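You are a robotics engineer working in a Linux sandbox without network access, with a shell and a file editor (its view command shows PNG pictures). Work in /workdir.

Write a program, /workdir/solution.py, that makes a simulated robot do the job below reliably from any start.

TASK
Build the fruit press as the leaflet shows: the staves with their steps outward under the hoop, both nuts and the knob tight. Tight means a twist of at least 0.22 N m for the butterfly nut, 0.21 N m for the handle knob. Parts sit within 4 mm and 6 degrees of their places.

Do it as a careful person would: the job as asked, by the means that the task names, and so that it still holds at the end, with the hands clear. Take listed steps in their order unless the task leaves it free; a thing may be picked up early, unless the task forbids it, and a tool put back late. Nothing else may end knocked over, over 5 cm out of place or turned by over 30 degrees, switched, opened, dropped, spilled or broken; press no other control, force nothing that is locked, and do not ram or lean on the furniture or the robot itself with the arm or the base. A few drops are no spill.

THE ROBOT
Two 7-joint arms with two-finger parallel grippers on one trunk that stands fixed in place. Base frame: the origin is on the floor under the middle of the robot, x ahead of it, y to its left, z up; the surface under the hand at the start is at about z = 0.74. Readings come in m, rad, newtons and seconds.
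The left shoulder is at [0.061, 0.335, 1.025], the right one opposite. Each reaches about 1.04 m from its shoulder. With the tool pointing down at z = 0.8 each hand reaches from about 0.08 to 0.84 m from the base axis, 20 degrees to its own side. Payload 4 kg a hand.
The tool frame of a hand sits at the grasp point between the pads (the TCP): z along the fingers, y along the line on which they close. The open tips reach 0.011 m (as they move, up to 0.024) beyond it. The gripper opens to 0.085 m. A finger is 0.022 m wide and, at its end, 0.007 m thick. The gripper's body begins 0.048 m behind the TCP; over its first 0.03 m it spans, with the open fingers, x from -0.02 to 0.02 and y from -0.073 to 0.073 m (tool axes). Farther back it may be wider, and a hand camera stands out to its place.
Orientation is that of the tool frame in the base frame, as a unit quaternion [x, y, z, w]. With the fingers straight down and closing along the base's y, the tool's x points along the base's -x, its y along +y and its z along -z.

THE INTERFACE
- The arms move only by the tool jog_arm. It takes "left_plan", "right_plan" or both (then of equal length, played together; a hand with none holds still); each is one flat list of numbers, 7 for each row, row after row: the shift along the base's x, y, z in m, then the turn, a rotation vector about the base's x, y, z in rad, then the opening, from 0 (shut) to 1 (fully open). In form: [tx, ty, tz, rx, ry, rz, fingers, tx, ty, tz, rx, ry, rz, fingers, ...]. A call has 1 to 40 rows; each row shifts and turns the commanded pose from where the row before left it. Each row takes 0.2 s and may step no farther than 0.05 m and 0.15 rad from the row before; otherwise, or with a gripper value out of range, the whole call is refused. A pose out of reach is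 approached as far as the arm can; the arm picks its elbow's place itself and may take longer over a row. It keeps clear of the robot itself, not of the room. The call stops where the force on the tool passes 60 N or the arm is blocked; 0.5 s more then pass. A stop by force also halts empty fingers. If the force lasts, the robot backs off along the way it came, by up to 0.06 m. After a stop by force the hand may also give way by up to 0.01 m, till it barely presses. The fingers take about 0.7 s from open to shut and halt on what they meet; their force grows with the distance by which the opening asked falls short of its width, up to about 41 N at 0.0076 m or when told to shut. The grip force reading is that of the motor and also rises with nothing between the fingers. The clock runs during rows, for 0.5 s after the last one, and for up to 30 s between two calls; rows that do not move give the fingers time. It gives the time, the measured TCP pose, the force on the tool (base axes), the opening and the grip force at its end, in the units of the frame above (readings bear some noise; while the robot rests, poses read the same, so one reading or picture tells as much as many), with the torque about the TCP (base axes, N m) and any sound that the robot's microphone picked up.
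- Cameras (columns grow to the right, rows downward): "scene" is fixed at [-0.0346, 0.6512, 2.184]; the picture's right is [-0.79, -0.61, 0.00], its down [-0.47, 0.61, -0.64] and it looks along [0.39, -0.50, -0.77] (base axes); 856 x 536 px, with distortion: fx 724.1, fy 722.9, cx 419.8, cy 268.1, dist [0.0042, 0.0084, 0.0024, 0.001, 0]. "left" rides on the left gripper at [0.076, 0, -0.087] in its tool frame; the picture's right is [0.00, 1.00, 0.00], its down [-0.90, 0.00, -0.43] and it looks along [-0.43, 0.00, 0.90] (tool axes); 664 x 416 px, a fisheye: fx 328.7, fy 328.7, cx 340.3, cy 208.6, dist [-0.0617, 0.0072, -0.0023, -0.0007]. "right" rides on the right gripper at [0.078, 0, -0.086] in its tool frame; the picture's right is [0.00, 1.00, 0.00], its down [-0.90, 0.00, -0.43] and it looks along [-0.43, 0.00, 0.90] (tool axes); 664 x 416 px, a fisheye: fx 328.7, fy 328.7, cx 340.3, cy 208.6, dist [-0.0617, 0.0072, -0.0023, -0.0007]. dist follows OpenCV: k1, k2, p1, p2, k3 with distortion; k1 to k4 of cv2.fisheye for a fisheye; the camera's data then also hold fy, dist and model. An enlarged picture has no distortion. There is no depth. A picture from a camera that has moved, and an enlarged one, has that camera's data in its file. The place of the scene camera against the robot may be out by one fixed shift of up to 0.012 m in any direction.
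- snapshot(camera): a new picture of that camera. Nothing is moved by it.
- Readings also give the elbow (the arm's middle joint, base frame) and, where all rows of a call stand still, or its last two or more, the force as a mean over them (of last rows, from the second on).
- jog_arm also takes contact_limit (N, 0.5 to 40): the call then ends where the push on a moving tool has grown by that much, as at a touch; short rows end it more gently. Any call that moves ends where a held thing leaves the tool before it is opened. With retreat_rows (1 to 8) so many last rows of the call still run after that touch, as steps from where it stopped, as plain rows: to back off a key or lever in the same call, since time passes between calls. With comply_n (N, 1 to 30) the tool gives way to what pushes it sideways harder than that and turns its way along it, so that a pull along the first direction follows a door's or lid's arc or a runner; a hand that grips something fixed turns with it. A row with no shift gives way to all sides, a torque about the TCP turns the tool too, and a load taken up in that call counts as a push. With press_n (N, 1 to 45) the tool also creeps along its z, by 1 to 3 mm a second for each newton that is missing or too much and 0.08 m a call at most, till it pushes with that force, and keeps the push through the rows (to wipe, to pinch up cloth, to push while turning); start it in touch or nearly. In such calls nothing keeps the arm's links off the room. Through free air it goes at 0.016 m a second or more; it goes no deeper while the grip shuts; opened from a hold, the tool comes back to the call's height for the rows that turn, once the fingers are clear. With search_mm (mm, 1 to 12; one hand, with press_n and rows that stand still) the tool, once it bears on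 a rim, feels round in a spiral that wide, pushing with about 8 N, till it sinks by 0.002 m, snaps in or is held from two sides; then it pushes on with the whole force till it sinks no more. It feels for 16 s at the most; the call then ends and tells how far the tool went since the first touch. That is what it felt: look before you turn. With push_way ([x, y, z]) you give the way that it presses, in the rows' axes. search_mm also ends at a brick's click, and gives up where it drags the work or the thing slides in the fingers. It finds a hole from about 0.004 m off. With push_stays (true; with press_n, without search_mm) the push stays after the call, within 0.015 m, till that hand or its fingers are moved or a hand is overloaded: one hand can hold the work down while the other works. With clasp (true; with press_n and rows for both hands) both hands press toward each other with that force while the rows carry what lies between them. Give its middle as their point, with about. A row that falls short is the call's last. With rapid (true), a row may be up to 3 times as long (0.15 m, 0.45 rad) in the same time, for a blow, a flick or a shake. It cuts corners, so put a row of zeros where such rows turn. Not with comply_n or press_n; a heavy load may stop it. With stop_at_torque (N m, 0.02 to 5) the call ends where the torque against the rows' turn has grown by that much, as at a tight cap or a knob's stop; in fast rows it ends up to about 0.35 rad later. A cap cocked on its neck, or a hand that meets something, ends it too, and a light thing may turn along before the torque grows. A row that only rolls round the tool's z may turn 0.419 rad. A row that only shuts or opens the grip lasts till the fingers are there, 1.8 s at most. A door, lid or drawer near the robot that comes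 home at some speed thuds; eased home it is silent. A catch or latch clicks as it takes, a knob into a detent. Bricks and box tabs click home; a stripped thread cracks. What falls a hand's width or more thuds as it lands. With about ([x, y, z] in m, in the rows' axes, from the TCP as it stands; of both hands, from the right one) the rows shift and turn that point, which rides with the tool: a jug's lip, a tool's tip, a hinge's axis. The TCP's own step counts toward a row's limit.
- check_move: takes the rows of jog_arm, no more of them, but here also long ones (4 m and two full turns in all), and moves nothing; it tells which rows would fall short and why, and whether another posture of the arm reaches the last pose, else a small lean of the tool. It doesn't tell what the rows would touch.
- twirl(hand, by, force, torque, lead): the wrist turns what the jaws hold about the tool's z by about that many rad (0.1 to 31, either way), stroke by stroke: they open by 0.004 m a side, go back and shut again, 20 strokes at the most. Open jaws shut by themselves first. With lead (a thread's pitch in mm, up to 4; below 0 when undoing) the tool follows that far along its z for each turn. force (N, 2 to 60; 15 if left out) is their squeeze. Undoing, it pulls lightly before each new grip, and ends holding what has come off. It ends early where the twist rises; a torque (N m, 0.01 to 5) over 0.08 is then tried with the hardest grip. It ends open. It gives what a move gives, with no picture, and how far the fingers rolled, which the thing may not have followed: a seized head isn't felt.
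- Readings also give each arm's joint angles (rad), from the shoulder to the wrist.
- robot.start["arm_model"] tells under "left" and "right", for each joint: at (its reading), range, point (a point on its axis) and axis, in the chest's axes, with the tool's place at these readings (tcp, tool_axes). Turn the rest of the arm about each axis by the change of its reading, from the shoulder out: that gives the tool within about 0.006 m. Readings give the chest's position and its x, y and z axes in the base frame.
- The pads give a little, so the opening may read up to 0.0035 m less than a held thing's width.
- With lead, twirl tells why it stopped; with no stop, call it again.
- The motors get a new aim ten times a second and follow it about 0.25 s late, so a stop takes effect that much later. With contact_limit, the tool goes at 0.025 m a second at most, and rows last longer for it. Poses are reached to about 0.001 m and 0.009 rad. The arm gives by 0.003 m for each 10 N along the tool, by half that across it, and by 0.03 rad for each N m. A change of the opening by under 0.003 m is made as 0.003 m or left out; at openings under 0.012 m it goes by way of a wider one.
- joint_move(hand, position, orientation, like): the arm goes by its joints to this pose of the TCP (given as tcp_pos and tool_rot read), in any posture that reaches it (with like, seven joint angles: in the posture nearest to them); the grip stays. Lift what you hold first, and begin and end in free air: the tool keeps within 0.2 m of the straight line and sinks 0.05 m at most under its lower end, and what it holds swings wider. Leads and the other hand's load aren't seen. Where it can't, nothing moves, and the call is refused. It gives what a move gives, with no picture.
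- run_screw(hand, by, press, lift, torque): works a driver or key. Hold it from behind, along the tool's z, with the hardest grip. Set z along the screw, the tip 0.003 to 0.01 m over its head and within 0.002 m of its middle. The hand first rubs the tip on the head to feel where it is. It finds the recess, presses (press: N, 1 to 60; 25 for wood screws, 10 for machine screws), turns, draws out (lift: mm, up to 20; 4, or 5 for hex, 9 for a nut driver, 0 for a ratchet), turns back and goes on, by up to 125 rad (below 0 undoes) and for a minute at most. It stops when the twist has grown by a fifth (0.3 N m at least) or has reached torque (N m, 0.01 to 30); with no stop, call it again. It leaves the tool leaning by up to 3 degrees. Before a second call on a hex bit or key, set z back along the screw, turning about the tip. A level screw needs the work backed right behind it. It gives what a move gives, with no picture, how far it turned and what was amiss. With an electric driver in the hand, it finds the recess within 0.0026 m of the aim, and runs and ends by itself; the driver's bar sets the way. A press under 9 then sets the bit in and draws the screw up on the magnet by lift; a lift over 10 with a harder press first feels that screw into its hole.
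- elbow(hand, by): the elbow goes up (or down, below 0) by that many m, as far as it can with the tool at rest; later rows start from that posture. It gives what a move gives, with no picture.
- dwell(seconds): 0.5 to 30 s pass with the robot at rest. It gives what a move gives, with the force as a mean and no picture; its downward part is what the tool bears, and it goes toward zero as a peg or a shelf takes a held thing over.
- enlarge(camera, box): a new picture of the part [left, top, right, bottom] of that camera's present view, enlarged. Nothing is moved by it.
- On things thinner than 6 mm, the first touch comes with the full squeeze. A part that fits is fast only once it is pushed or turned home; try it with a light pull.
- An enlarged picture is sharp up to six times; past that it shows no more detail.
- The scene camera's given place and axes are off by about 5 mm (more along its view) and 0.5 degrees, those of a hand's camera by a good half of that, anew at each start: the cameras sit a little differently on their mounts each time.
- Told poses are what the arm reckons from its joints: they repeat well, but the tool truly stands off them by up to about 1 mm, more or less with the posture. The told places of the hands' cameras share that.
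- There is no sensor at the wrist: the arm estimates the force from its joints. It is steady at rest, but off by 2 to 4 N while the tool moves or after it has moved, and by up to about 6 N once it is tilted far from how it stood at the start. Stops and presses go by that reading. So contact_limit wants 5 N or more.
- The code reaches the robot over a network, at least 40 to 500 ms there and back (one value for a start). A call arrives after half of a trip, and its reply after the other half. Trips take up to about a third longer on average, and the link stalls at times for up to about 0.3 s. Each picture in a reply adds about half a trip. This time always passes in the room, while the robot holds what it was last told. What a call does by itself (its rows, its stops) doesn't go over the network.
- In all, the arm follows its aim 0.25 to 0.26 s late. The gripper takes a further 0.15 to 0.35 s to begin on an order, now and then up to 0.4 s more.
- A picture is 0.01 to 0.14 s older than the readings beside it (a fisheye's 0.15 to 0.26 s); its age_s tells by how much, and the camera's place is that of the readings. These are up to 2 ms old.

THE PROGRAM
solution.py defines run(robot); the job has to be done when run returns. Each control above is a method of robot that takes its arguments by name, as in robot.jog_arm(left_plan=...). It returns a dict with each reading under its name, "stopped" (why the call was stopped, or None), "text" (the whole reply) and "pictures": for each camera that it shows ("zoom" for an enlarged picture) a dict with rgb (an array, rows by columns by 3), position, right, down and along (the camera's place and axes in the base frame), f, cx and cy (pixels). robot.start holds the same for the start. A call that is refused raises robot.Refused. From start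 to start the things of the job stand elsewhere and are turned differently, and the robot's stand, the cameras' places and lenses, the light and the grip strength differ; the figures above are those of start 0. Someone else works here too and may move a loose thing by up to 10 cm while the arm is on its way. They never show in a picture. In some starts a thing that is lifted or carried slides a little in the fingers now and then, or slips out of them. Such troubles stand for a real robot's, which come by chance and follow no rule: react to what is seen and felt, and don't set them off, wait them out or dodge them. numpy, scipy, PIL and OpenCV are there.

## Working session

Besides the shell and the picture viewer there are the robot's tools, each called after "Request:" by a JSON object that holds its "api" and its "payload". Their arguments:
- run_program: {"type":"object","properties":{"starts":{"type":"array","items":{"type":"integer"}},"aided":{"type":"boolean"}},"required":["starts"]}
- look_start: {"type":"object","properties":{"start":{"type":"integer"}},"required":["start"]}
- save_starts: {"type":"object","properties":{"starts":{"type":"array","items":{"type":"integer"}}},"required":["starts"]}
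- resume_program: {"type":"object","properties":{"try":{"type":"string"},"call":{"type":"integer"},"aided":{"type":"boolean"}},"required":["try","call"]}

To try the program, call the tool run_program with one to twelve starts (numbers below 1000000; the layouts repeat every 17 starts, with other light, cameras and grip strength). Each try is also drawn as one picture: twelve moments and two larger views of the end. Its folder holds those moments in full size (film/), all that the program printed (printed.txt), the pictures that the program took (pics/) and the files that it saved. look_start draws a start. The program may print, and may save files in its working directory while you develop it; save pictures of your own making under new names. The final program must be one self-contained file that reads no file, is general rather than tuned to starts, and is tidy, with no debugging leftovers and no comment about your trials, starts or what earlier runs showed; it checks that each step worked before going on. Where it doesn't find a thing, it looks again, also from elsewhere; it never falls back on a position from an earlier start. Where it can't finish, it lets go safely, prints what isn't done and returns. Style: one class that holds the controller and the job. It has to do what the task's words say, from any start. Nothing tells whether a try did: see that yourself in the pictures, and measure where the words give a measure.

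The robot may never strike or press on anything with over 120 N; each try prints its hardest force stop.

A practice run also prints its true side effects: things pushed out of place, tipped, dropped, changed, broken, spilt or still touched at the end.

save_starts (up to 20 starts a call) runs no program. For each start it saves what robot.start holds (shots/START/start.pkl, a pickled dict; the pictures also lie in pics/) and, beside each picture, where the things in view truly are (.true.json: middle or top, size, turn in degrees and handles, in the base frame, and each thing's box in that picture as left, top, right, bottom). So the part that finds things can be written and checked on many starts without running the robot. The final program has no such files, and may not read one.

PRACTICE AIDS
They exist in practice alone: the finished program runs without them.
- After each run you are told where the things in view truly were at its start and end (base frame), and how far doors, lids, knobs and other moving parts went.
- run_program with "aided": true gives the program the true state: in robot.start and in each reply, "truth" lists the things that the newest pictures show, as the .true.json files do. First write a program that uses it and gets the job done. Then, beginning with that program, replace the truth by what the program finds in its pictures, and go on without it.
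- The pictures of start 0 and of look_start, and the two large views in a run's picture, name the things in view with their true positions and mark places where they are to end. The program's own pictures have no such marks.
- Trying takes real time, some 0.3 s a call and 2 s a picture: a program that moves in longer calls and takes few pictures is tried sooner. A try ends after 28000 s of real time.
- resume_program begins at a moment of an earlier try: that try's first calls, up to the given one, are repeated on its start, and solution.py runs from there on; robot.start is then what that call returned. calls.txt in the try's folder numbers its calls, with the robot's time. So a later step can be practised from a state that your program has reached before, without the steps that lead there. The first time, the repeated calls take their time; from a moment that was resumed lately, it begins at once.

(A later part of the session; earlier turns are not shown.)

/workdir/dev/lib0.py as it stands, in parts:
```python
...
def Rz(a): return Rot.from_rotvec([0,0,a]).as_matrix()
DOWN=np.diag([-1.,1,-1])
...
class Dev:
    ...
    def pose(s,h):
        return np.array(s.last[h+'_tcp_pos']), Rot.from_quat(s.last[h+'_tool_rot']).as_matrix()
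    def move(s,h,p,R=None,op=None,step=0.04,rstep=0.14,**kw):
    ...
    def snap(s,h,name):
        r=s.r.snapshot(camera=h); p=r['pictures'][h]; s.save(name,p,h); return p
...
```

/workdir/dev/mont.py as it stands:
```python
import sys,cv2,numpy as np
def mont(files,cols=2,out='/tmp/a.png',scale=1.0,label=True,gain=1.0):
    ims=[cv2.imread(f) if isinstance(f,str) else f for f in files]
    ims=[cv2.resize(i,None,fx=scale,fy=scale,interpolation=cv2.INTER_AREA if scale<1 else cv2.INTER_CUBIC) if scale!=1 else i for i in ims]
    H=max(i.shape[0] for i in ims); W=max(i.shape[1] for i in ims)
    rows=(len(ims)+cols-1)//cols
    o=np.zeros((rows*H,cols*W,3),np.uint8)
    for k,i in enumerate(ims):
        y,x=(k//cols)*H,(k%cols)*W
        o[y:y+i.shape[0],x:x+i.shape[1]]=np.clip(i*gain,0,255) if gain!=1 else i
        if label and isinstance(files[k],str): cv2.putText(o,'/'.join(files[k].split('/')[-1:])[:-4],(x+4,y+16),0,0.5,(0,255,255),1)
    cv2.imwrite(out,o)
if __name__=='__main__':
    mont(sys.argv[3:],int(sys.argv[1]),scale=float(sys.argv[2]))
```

View /tmp/a.png

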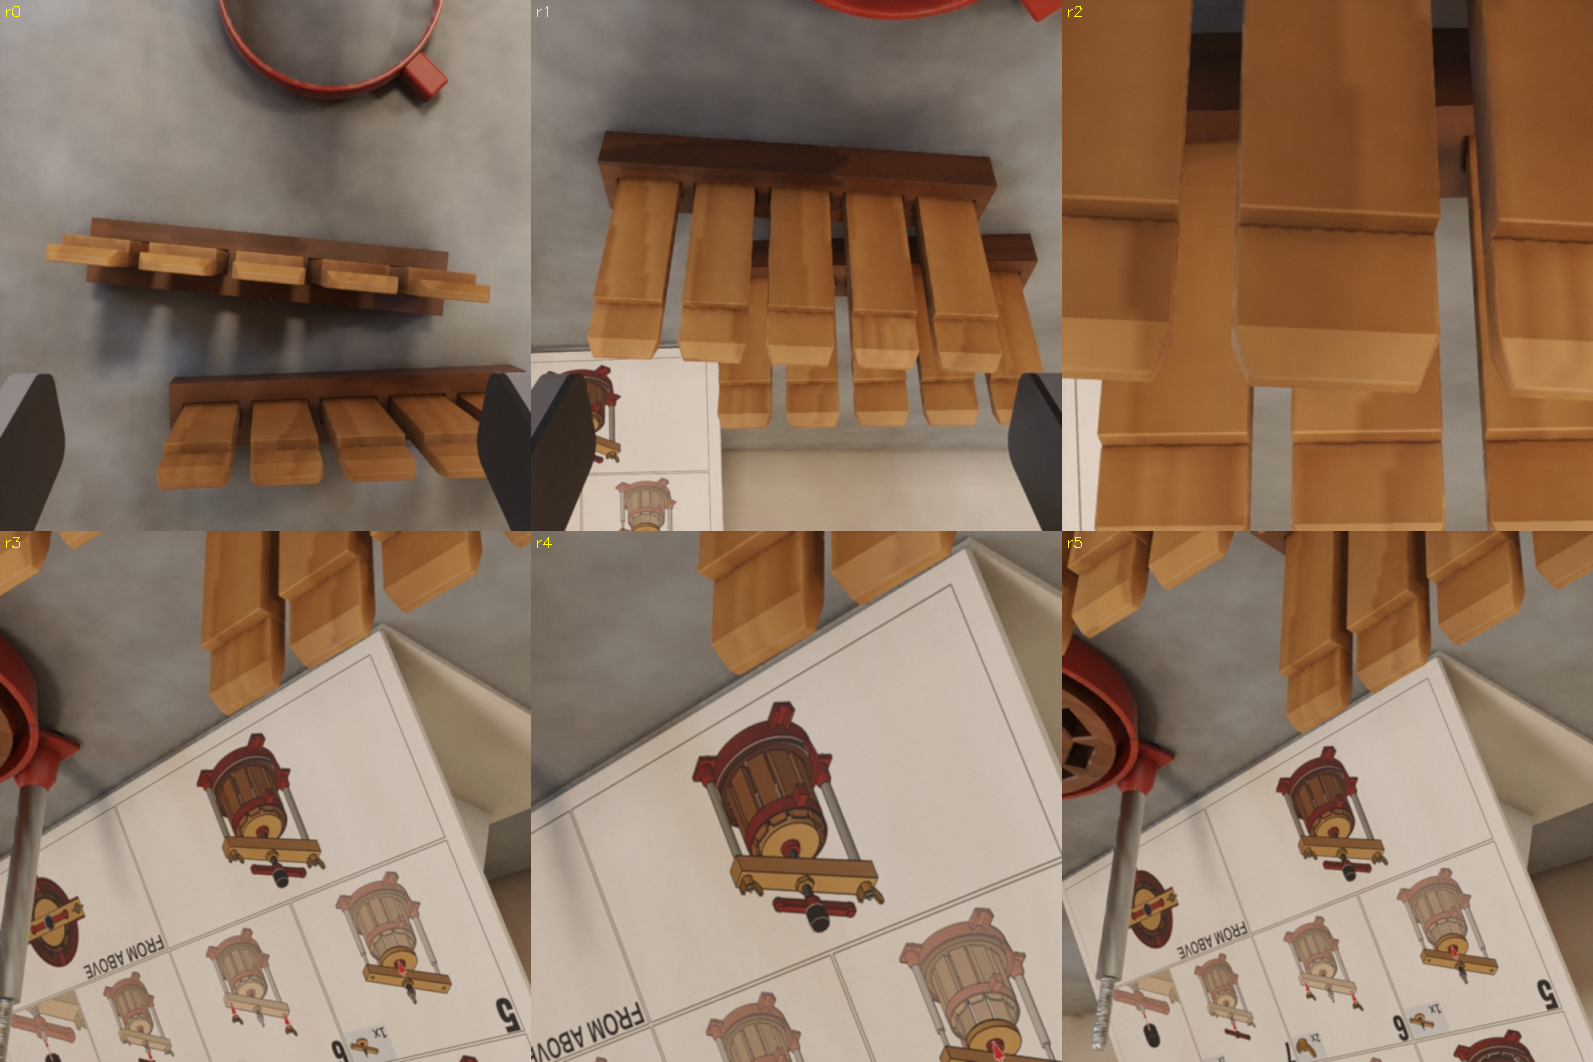

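```bash
cd /workdir; d=runs/004_start12; python3 dev/mont.py 3 0.8 $d/h[0-2].png $d/n[0-2].png;  cp /tmp/a.png /tmp/b.png; python3 dev/mont.py 3 0.8 $d/m[0-3].png $d/g[01].png
```

```text
(no output)
```

View /tmp/b.png

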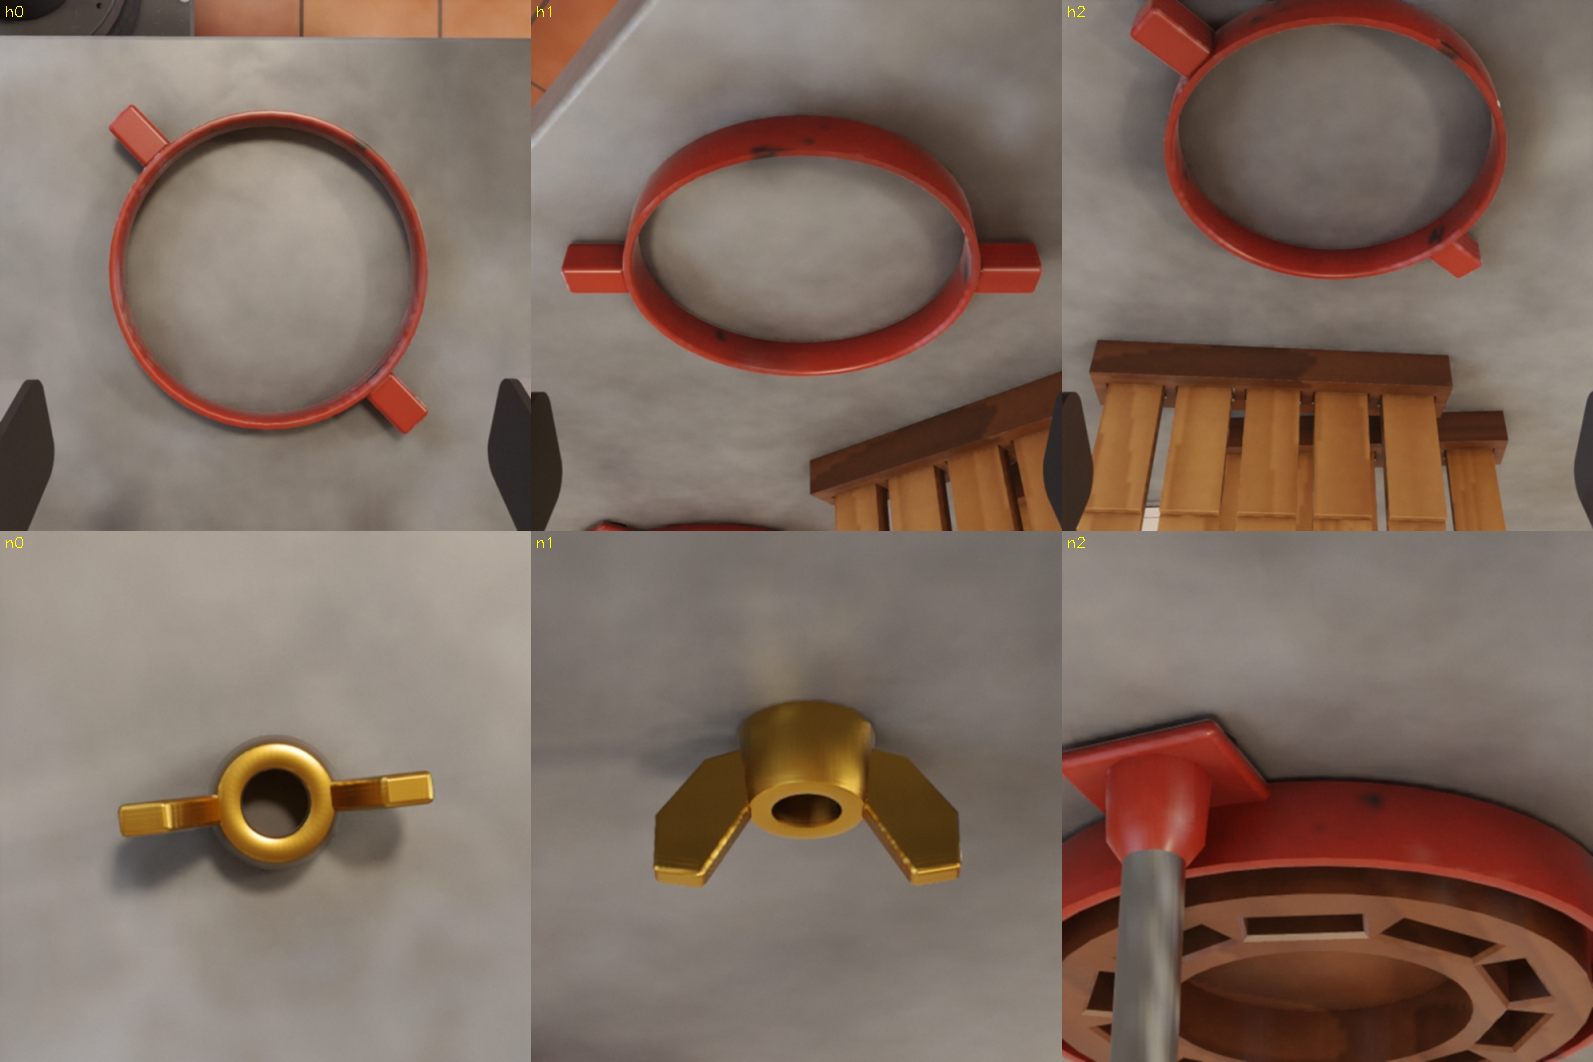

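View /tmp/a.png

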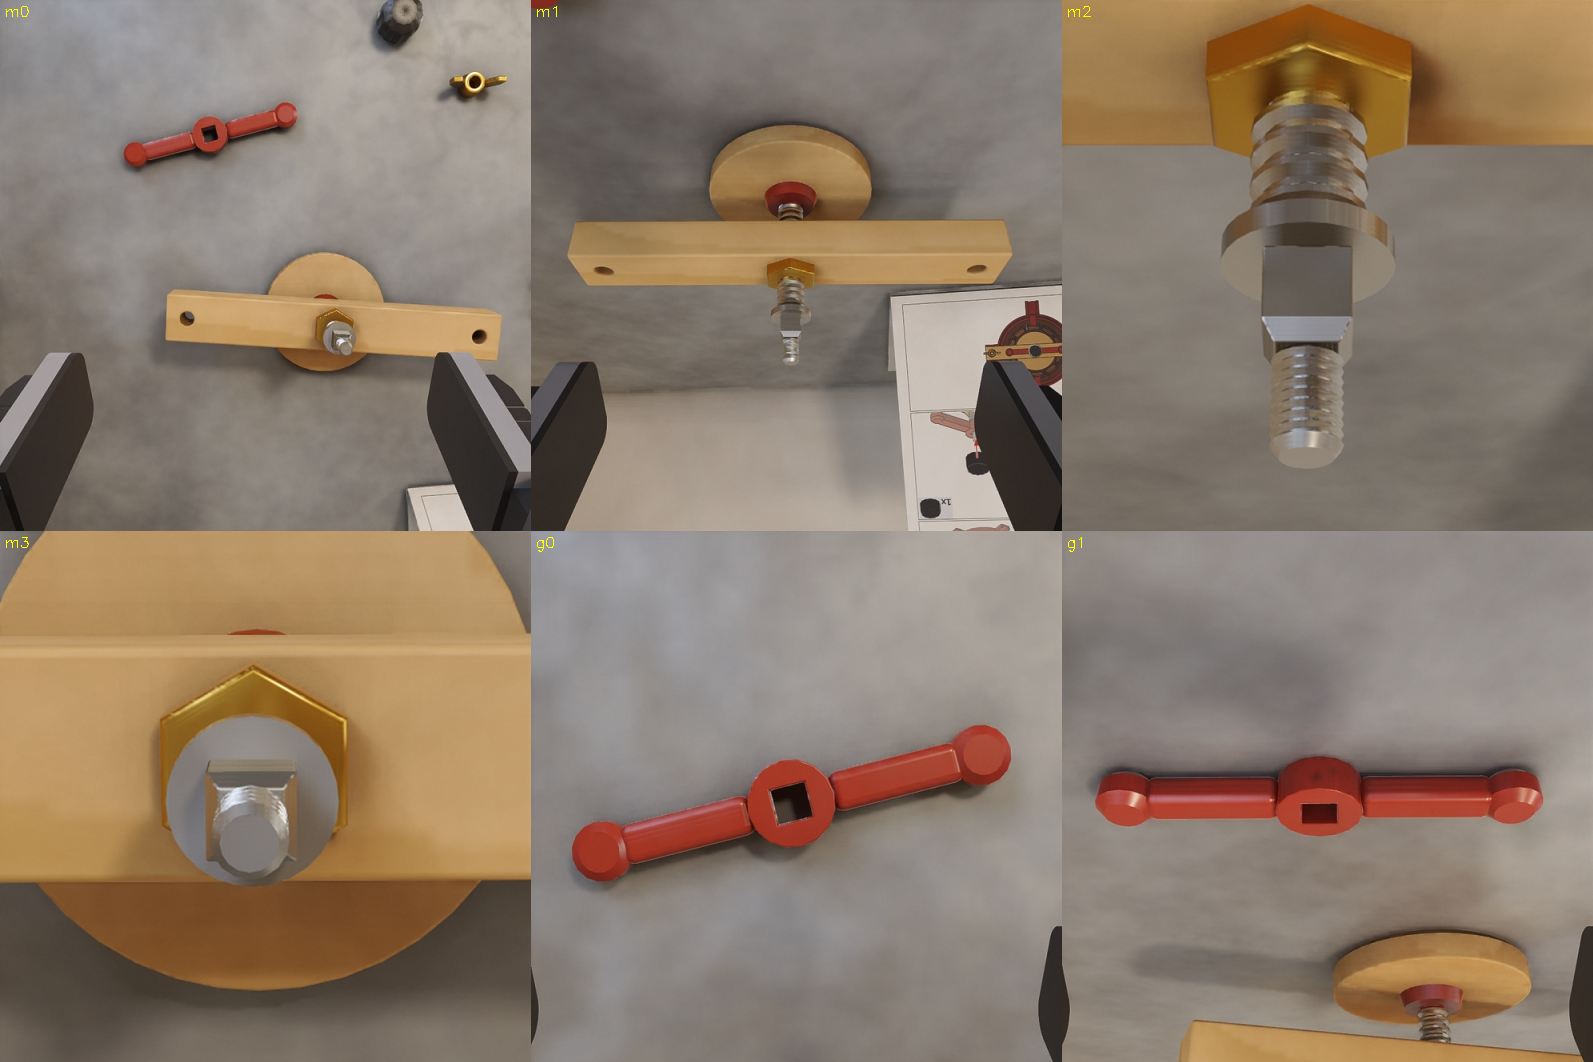

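```bash
cd /workdir; d=runs/004_start12; python3 dev/mont.py 3 0.8 $d/b[0-4].png $d/raw.png
```

```text
(no output)
```

View /tmp/a.png

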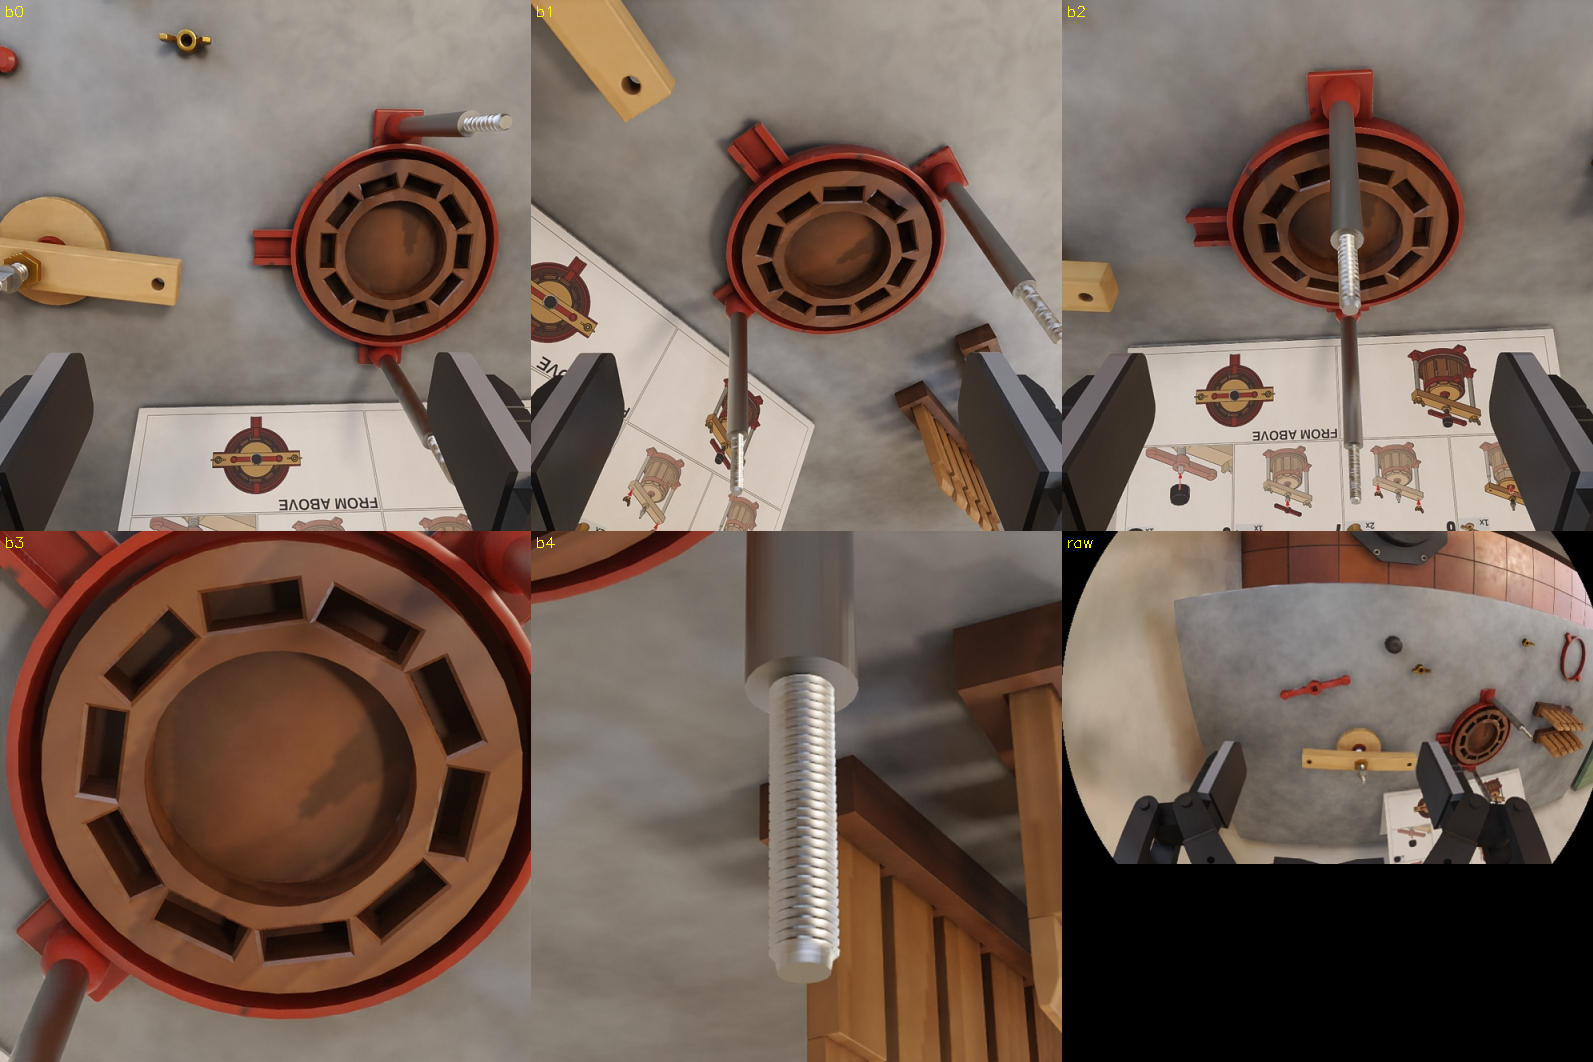

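```bash
cd /workdir; cat > dev/ex1.py <<'EOF'
def run(robot):
    d=Dev(robot)
    def f(h): print('   F',d.last[h+'_contact_force'],d.last[h+'_moment'],'w',d.last[h+'_width'],d.last[h+'_gripper_force'],d.last[h+'_tcp_pos'])
    d.move('right',[0.40,-0.45,1.05],DOWN)
    R=Rz(np.radians(3))@DOWN
    g=np.array([0.625,0.099,0.96])
    d.move('left',g,R,op=0.85)
    g[2]=0.80; d.move('left',g,R); f('left')
    g[2]=0.772; d.move('left',g,R,contact_limit=8); f('left')
    d.snap('left','a')
    d.move('left',d.pose('left')[0],op=0); f('left')
    d.snap('left','b')
    p=d.pose('left')[0]
    for k in range(1,4):
        d.move('left',p+[-0.03*k,0,0],step=0.004,contact_limit=35); f('left')
    d.snap('left','c')
    d.move('left',d.pose('left')[0],op=0.85); f('left')
    d.move('left',d.pose('left')[0]+[0,0,0.2]); f('left')
    d.snap('left','e')
EOF
cat dev/lib0.py dev/ex1.py > solution.py
```

```text
(no output)
```

Request:
{"api": "run_program", "payload": {"starts": [12]}}

```text
start 12: the program ran to its end; ended at 26 s after 14 calls; force stops 0; side effects: none; picture: runs/005_start12/film.png
truly, at the start (base frame, m): press basin middle [0.629, 0.022, 0.829], turned 3.0 degrees; stave middle [0.584, 0.376, 0.796], turned 84.0 degrees; stave middle [0.58, 0.34, 0.796], turned 84.0 degrees; stave middle [0.577, 0.305, 0.796], turned 84.0 degrees; stave middle [0.573, 0.269, 0.796], turned 84.0 degrees; stave middle [0.569, 0.233, 0.796], turned 84.0 degrees; stave middle [0.649, 0.419, 0.796], turned 92.0 degrees; stave middle [0.651, 0.383, 0.796], turned 92.0 degrees; stave middle [0.652, 0.347, 0.796], turned 92.0 degrees; stave middle [0.653, 0.311, 0.796], turned 92.0 degrees; stave middle [0.654, 0.275, 0.796], turned 92.0 degrees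; hoop middle [0.422, 0.339, 0.748], turned 134.0 degrees; press beam middle [0.648, -0.247, 0.796], turned -94.0 degrees; press handle middle [0.513, -0.333, 0.746], turned 104.0 degrees; butterfly nut middle [0.405, 0.119, 0.75], turned 96.0 degrees; butterfly nut middle [0.477, -0.138, 0.75], turned -90.0 degrees
truly, at the end (base frame, m): press basin middle [0.555, 0.025, 0.829], turned 14.0 degrees; stave middle [0.584, 0.376, 0.796], turned 84.0 degrees; stave middle [0.58, 0.34, 0.796], turned 84.0 degrees; stave middle [0.577, 0.305, 0.796], turned 84.0 degrees; stave middle [0.573, 0.269, 0.796], turned 84.0 degrees; stave middle [0.569, 0.233, 0.796], turned 84.0 degrees; stave middle [0.649, 0.419, 0.796], turned 92.0 degrees; stave middle [0.651, 0.383, 0.796], turned 92.0 degrees; stave middle [0.652, 0.347, 0.796], turned 92.0 degrees; stave middle [0.653, 0.311, 0.796], turned 92.0 degrees; stave middle [0.654, 0.275, 0.796], turned 92.0 degrees; hoop middle [0.422, 0.339, 0.748], turned 134.0 degrees; press beam middle [0.648, -0.247, 0.796], turned -94.0 degrees; press handle middle [0.513, -0.333, 0.746], turned 104.0 degrees; butterfly nut middle [0.405, 0.119, 0.75], turned 96.0 degrees; butterfly nut middle [0.477, -0.138, 0.75], turned -90.0 degrees
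move right [ 0.4  -0.45  1.05] err mm [0.2 0.7 0.4] rot [0.    0.002 0.002] pics [] t 3.3
move left [0.625 0.099 0.96 ] err mm [0.3 0.2 0.6] rot [-0.0001  0.004  -0.0024] pics [] t 6.0
move left [0.625 0.099 0.8  ] err mm [-0.8  0.5 -0.3] rot [-0.004  -0.0001 -0.0024] pics [] t 7.8
   F [0.0, 0.3, 2.0] [-0.09, -0.2, -0.03] w 0.0723 0.0 [0.6242, 0.0995, 0.7997]
move left [0.625 0.099 0.772] err mm [ 0.2 -0.2  0. ] rot [ 0.0042 -0.0059  0.0076] pics [] t 10.5
   F [-0.8, 0.3, 2.3] [0.01, -0.11, 0.0] w 0.0723 0.1 [0.6252, 0.0988, 0.772]
move left [0.6252 0.0988 0.772 ] err mm [0.  2.8 0.3] rot [ 0.002   0.0001 -0.004 ] pics [] t 12.9
   F [-3.2, 3.9, 2.8] [-0.03, -0.27, -0.12] w 0.0439 32.0 [0.6252, 0.1016, 0.7723]
move left [0.5952 0.1016 0.7723] err mm [ 5.5 -1.  -0.3] rot [-0.0058 -0.0123  0.034 ] pics [] t 15.6
   F [11.3, 0.2, 0.7] [-0.26, -0.13, 0.76] w 0.0446 31.7 [0.6007, 0.1006, 0.772]
move left [0.5652 0.1016 0.7723] err mm [1.6 0.  0. ] rot [0. 0. 0.] pics [] t 18.2
   F [12.0, 0.0, 1.1] [0.01, -0.15, 0.76] w 0.0449 31.7 [0.5668, 0.1016, 0.7723]
move left [0.5352 0.1016 0.7723] err mm [ 1.  -0.1  0.2] rot [ 0.     0.    -0.002] pics [] t 20.5
   F [11.5, 2.9, -0.4] [-0.33, -0.23, 0.67] w 0.0452 31.6 [0.5362, 0.1015, 0.7725]
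move left [0.5362 0.1015 0.7725] err mm [-0.2  0.   0. ] rot [ 0.0001 -0.002   0.002 ] pics [] t 22.7
   F [1.0, 1.4, -0.9] [-0.03, 0.02, 0.01] w 0.0729 0.0 [0.536, 0.1015, 0.7725]
move left [0.536  0.1015 0.9725] err mm [-7.7 -2.4 -1.7] rot [ 0.0055  0.0183 -0.032 ] pics [] t 25.2
   F [-1.1, 1.6, 0.8] [-0.39, -0.29, -0.08] w 0.0729 0.2 [0.5283, 0.0991, 0.9708]
```

```bash
cd /workdir
python3 - <<'EOF'
import pickle,numpy as np,cv2
from scipy.spatial.transform import Rotation as Rot
ims=[]
for s in range(17):
    d=pickle.load(open(f'shots/{s}/start.pkl','rb'))
    o=''
    for h in('left','right'):
        p=d['pictures'][h]; R=Rot.from_quat(d[h+'_tool_rot']).as_matrix()
        Rc=np.stack([p['right'],p['down'],p['along']],1)
        o+=f" {h} {np.round(R.T@(p['position']-d[h+'_tcp_pos'])*1000,1)} {np.round(R.T@p['along'],3)} f{p['f']} {p['cx']} {p['cy']} {p['rgb'].shape[:2]}"
    print(s,o,d['chest position'],d['pictures']['scene']['position'])
    ims.append(d['pictures']['left']['rgb'][:,:,::-1])
import sys; sys.path.insert(0,'dev'); from mont import mont
mont(ims[1:13],3,scale=0.8)
EOF
```

```text
0  left [ 76.3   0.3 -86. ] [-0.43   0.001  0.903] f328.7 340.3 208.6 (416, 664) right [ 77.9  -0.3 -85.6] [-0.429  0.     0.903] f328.7 340.3 208.6 (416, 664) [0.0, 0.0002, 1.0247] [-0.0346  0.6512  2.184 ]
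1  left [ 77.    0.3 -85.8] [-0.43   0.001  0.903] f328.7 340.3 208.6 (416, 664) right [ 76.1   0.  -86.4] [-0.431  0.001  0.903] f328.7 340.3 208.6 (416, 664) [-0.0001, 0.0001, 1.0249] [0.2874 0.5294 1.4089]
2  left [ 76.5  -0.6 -86.2] [-0.43  -0.001  0.903] f328.7 340.3 208.6 (416, 664) right [ 75.9   0.3 -86.4] [-0.429 -0.001  0.903] f328.7 340.3 208.6 (416, 664) [-0.0002, -0.0, 1.025] [0.1702 0.9313 2.0801]
3  left [ 76.6   0.3 -85.8] [-0.432  0.     0.902] f328.7 340.3 208.6 (416, 664) right [ 76.5  -0.2 -86.7] [-0.431  0.002  0.902] f328.7 340.3 208.6 (416, 664) [-0.0001, -0.0001, 1.0248] [ 0.3805 -0.0161  1.7659]
4  left [ 76.2  -0.3 -86.1] [-0.43  -0.001  0.903] f328.7 340.3 208.6 (416, 664) right [ 76.1   0.1 -86.7] [-0.43  -0.001  0.903] f328.7 340.3 208.6 (416, 664) [0.0001, -0.0001, 1.0248] [0.0908 0.8303 1.7316]
5  left [ 76.1   0.1 -85.9] [-0.432  0.     0.902] f328.7 340.3 208.6 (416, 664) right [ 76.4   0.1 -86.5] [-0.43  -0.001  0.903] f328.7 340.3 208.6 (416, 664) [0.0001, -0.0001, 1.025] [0.1387 1.0295 1.5758]
6  left [ 76.8   0.  -86. ] [-0.43   0.001  0.903] f328.7 340.3 208.6 (416, 664) right [ 76.2  -0.5 -86.2] [-0.431  0.002  0.902] f328.7 340.3 208.6 (416, 664) [-0.0, 0.0001, 1.0248] [ 0.3754 -0.5225  1.6381]
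7  left [ 76.1  -0.7 -86.3] [-0.43   0.002  0.903] f328.7 340.3 208.6 (416, 664) right [ 76.    0.2 -86.6] [-0.43   0.002  0.903] f328.7 340.3 208.6 (416, 664) [0.0002, -0.0002, 1.0245] [0.3077 0.1093 1.9272]
8  left [ 76.   -0.2 -86.2] [-0.43  -0.001  0.903] f328.7 340.3 208.6 (416, 664) right [ 76.2  -0.1 -86.5] [-0.43  -0.     0.903] f328.7 340.3 208.6 (416, 664) [0.0, -0.0, 1.0246] [ 0.3261 -0.1435  1.7586]
9  left [ 77.   -0.4 -85.8] [-0.43  -0.     0.903] f328.7 340.3 208.6 (416, 664) right [ 76.4  -0.3 -86.4] [-0.431 -0.001  0.902] f328.7 340.3 208.6 (416, 664) [0.0001, 0.0, 1.0248] [ 0.1517 -0.6031  1.4286]
10  left [ 76.4   0.8 -86.3] [-0.429 -0.001  0.903] f328.7 340.3 208.6 (416, 664) right [ 76.4  -0.2 -86.4] [-0.43  -0.001  0.903] f328.7 340.3 208.6 (416, 664) [-0.0001, -0.0, 1.0247] [0.2767 0.7394 1.375 ]
11  left [ 76.9   0.4 -85.7] [-0.429  0.001  0.903] f328.7 340.3 208.6 (416, 664) right [ 76.3  -0.2 -86.3] [-0.43   0.001  0.903] f328.7 340.3 208.6 (416, 664) [0.0001, 0.0001, 1.0248] [ 0.1676 -0.7505  1.453 ]
12  left [ 76.8  -0.3 -86.2] [-0.429 -0.002  0.903] f328.7 340.3 208.6 (416, 664) right [ 76.1  -0.  -86.5] [-0.429 -0.001  0.903] f328.7 340.3 208.6 (416, 664) [0.0, 0.0003, 1.0249] [ 0.3694 -0.1379  1.791 ]
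13  left [ 75.9  -0.1 -85.9] [-0.431  0.002  0.902] f328.7 340.3 208.6 (416, 664) right [ 76.5   0.2 -86.5] [-0.43   0.001  0.903] f328.7 340.3 208.6 (416, 664) [0.0001, -0.0001, 1.0247] [-0.1012  0.845   2.1196]
14  left [ 76.4  -0.5 -86.1] [-0.431  0.     0.902] f328.7 340.3 208.6 (416, 664) right [ 76.    0.  -86.5] [-0.431  0.     0.902] f328.7 340.3 208.6 (416, 664) [-0.0, 0.0001, 1.0248] [0.0627 0.9112 1.514 ]
15  left [ 76.2   0.3 -86.1] [-0.431  0.001  0.902] f328.7 340.3 208.6 (416, 664) right [ 76.3   0.3 -85.6] [-0.43   0.001  0.903] f328.7 340.3 208.6 (416, 664) [-0.0001, 0.0001, 1.0247] [0.1792 0.8674 1.6764]
16  left [ 75.9   0.6 -86.1] [-0.431 -0.     0.902] f328.7 340.3 208.6 (416, 664) right [ 76.7  -0.2 -86.2] [-0.432 -0.     0.902] f328.7 340.3 208.6 (416, 664) [0.0002, 0.0001, 1.0248] [0.2904 0.6231 1.3782]
```

View /tmp/a.png

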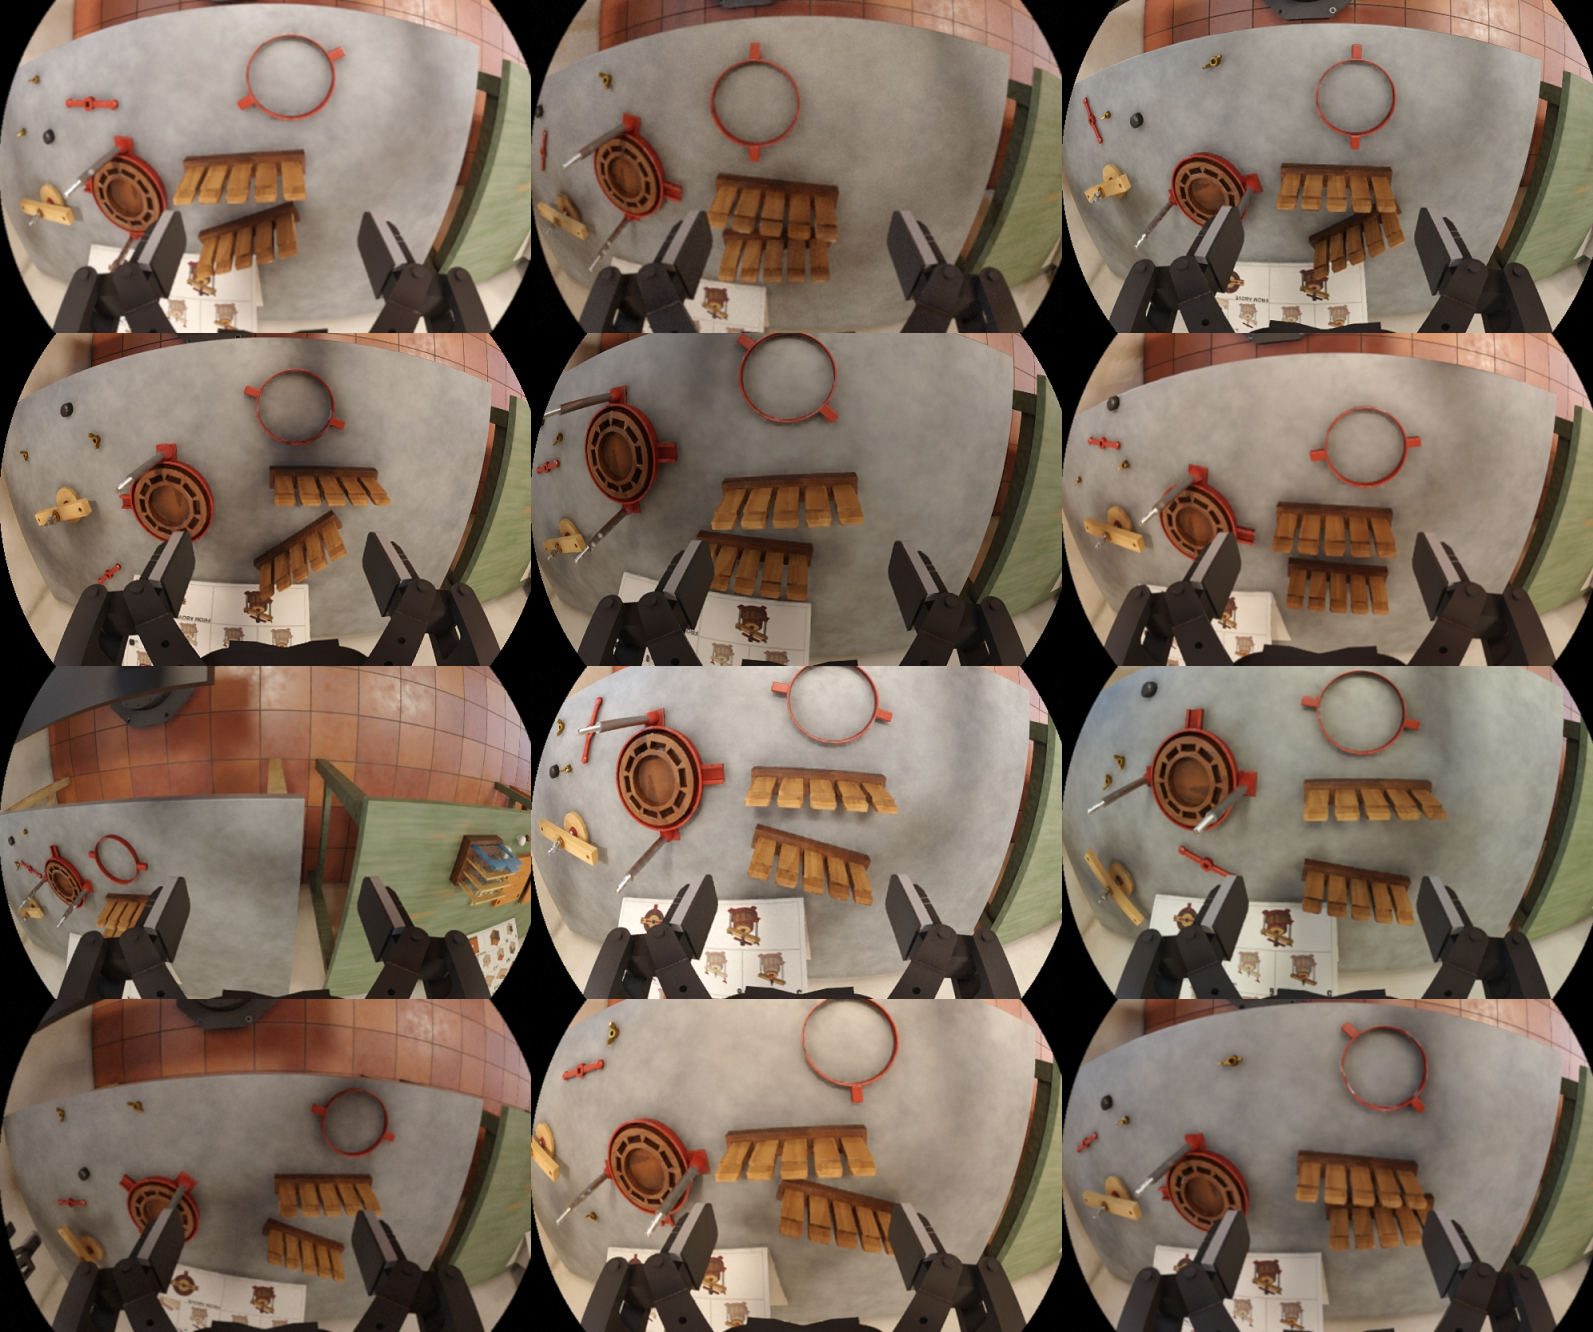

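```bash
cd /workdir; python3 - <<'EOF'
import pickle,numpy as np,glob
from scipy.spatial.transform import Rotation as Rot
am=pickle.load(open('shots/12/start.pkl','rb'))['arm_model']
def fk(h,q):
    m=am[h]; R=np.eye(3); t=np.zeros(3)
    for i in range(7):
        Ri=Rot.from_rotvec(np.array(m['axis'][i])/np.linalg.norm(m['axis'][i])*(q[i]-m['at'][i])).as_matrix(); p=np.array(m['point'][i])
        t=t+R@(p-Ri@p); R=R@Ri
    return R@m['tcp']+t+[0,0,1.0249], R@np.array(m['tool_axes']).T
CR=np.array([[0,1,0],[-0.9026,0,-0.4305],[-0.4305,0,0.9026]]).T
for f in sorted(glob.glob('runs/004_start12/*.pkl')):
    p=pickle.load(open(f,'rb')); R=p['R']; Rc=np.stack([p['right'],p['down'],p['along']],1)
    pf,Rf=fk(p['hand'],p['q'])
    print(f[-7:-4],p['hand'][0],np.round(R.T@(p['position']-p['tcp'])*1000,1),np.round(Rot.from_matrix(R.T@Rc@CR.T).as_rotvec()*1000,1),'fk',np.round((pf-p['tcp'])*1000,1),np.round(Rot.from_matrix(Rf.T@Rc@CR.T).as_rotvec()*1000,1),p['q'])
EOF
```

```text
/b0 r [ 76.   -0.4 -86.2] [0.3 0.2 0.4] fk [-0.3  0.3  0.4] [1.7 0.4 2.6] [0.316, 1.012, -0.632, 0.281, 0.452, 2.049, 2.677]
/b1 r [ 76.    0.3 -86.8] [0.3 4.4 0.9] fk [-0.5  0.7  0.5] [1.4 4.1 2.2] [-0.08, 1.389, -2.206, 1.105, 1.609, 2.012, 3.063]
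/b2 r [ 76.4  -0.1 -86.6] [ 1.  -0.   0.2] fk [ 0.1 -0.2 -0.5] [0.7 1.  0.5] [0.145, 1.061, -1.613, 1.475, 1.407, 1.677, 1.522]
/b3 r [ 76.2  -0.2 -86.2] [0.3 1.2 0.5] fk [0.2 0.2 0.6] [-0.4  3.   0.7] [0.37, 1.206, -1.731, 0.527, 1.557, 2.049, 3.063]
/b4 r [ 76.5  -0.3 -86.7] [-0.3  3.5  0.5] fk [0.1 0.  0.6] [ 0.3  3.9 -0.1] [-0.3, 1.335, -1.927, 1.855, 1.566, 1.326, 2.548]
/g0 r [ 76.3  -0.6 -86.4] [-0.5 -2.4  1.3] fk [ 0.1  0.7 -0.3] [ 0.1 -0.4  2.6] [-0.394, 1.162, -1.044, 1.086, 0.737, 1.738, 2.639]
/g1 r [ 76.2   0.  -86.3] [2.4 1.9 1.1] fk [0.  0.2 0.2] [ 2.7  2.3 -1.4] [-1.052, 0.81, -1.208, 2.464, 2.002, 0.586, 1.653]
raw r [ 76.   -0.  -86.2] [2.7 2.  1.3] fk [0.  0.2 0.2] [ 3.1  2.5 -1.2] [-1.052, 0.81, -1.208, 2.464, 2.002, 0.586, 1.653]
/h0 l [ 76.8   0.3 -86.4] [ 2.3 -0.9  1.4] fk [-0.5 -0.3 -0.2] [ 1.4 -3.4  1. ] [-0.611, 1.126, -1.328, 1.463, 0.787, 1.73, 2.384]
/h1 l [ 77.1  -0.2 -87. ] [-1.3  0.4 -0.7] fk [0.3 0.5 0.2] [-0.1  1.3  0.6] [-1.47, 1.388, -1.887, 2.334, 1.255, 1.244, 3.033]
/h2 l [ 77.    0.2 -86.3] [3.2 1.  0.5] fk [-0.3  0.2 -0.1] [2.5 0.1 1. ] [-1.401, 0.295, -1.541, 2.534, 1.108, 0.356, 2.07]
/m0 r [ 75.9  -0.  -86.4] [0.3 1.3 3.1] fk [-0.2 -0.2 -0.3] [1.2 0.1 0.4] [0.007, 0.988, -0.22, 0.452, 0.145, 2.047, 3.021]
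/m1 r [ 76.4  -0.3 -86.7] [-0.3  0.8 -0.9] fk [ 0.5 -0.5  0.7] [ 0.8  2.4 -4. ] [0.717, 0.309, 0.463, 2.251, 0.991, 0.087, 1.789]
/m2 r [ 76.7  -0.7 -86.3] [ 2.  -0.8 -1.8] fk [-0.2  0.5  0. ] [ 2.7 -0.4 -0.5] [0.408, 0.482, 0.199, 2.023, 0.941, 0.117, 1.906]
/m3 r [ 76.2   0.4 -86.4] [ 0.6 -1.   0.8] fk [-0.5  0.2 -0.4] [ 1.5 -1.1  0.1] [0.033, 1.159, -0.412, 0.435, 0.302, 1.845, 2.855]
/m4 r [ 76.3  -0.3 -86.1] [1.  2.2 1.1] fk [ 0.  -0.5  0.2] [-0.8  1.6  0.7] [-0.506, 1.511, -2.283, 1.25, 1.623, 2.049, 3.063]
/n0 l [ 76.6  -0.1 -86.4] [ 1.6 -0.5  1.4] fk [ 0.6 -0.   0.8] [0.7 1.2 1.6] [-0.098, 1.066, -1.011, 1.41, 0.548, 1.424, 2.21]
/n1 l [ 76.8  -0.3 -86.7] [ 2.   1.8 -0.7] fk [ 0.1 -0.2  0.2] [ 2.7  1.5 -1.6] [0.74, 0.606, -0.525, 2.442, 1.641, 0.864, 0.316]
/n2 l [ 77.1  -0.1 -86.6] [ 1.4 -0.2  1. ] fk [0.1 0.1 0.4] [ 2.2  1.  -0.5] [-0.105, 0.356, -1.138, 2.527, 1.726, 0.656, 0.974]
/r0 l [ 76.9  -0.3 -84.9] [ 5.  -1.2  6.3] fk [-0.3 -0.1  0.7] [ 4.  -2.2  4.8] [-0.021, 1.089, -0.29, 0.45, 0.206, 2.065, 3.023]
/r1 l [ 76.9  -0.5 -86.7] [ 1.1  0.9 -1.9] fk [ 0.7 -0.6  0.9] [ 1.1  3.  -3.2] [-0.335, 0.199, -0.489, 2.337, 0.962, 0.183, 2.114]
/r2 l [ 76.7   0.1 -86. ] [ 1.6  2.5 -1.9] fk [ 0.5 -0.1  0.4] [ 1.4  2.6 -0. ] [0.524, 0.309, 0.539, 2.321, 1.171, -0.136, 1.876]
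/r3 l [ 76.8  -0.2 -86.4] [ 1.4 -0.8  1. ] fk [ 0.2  0.1 -0.1] [-0.   0.7  1.7] [-0.803, 1.716, -2.634, 1.766, 1.581, 1.997, 3.056]
/r4 l [ 76.9  -0.1 -86.2] [ 1.2 -0.9  0.9] fk [ 0.2  0.9 -0.3] [ 2.4 -1.3  1.8] [-0.805, 1.714, -2.632, 1.766, 1.581, 1.997, 3.056]
/r5 l [ 76.8  -0.4 -86.3] [ 1.3 -0.8 -0.1] fk [-0.1 -0.6 -0.3] [ 0.3  0.1 -1.7] [-0.773, 1.737, -2.683, 1.763, 1.599, 2.047, 3.065]
/r6 l [ 76.9  -0.4 -86.1] [ 2.7 -1.6 -0.5] fk [0.1 0.4 0.3] [ 1.8 -0.   0.5] [-0.775, 1.735, -2.683, 1.761, 1.599, 2.047, 3.065]
raw r [ 76.    0.4 -86.2] [ 3.7  1.8 -1.5] fk [-0.2 -0.1 -0.1] [3.6 1.  0.4] [-0.878, 0.742, -1.908, 1.588, 0.709, 1.782, 2.182]
```

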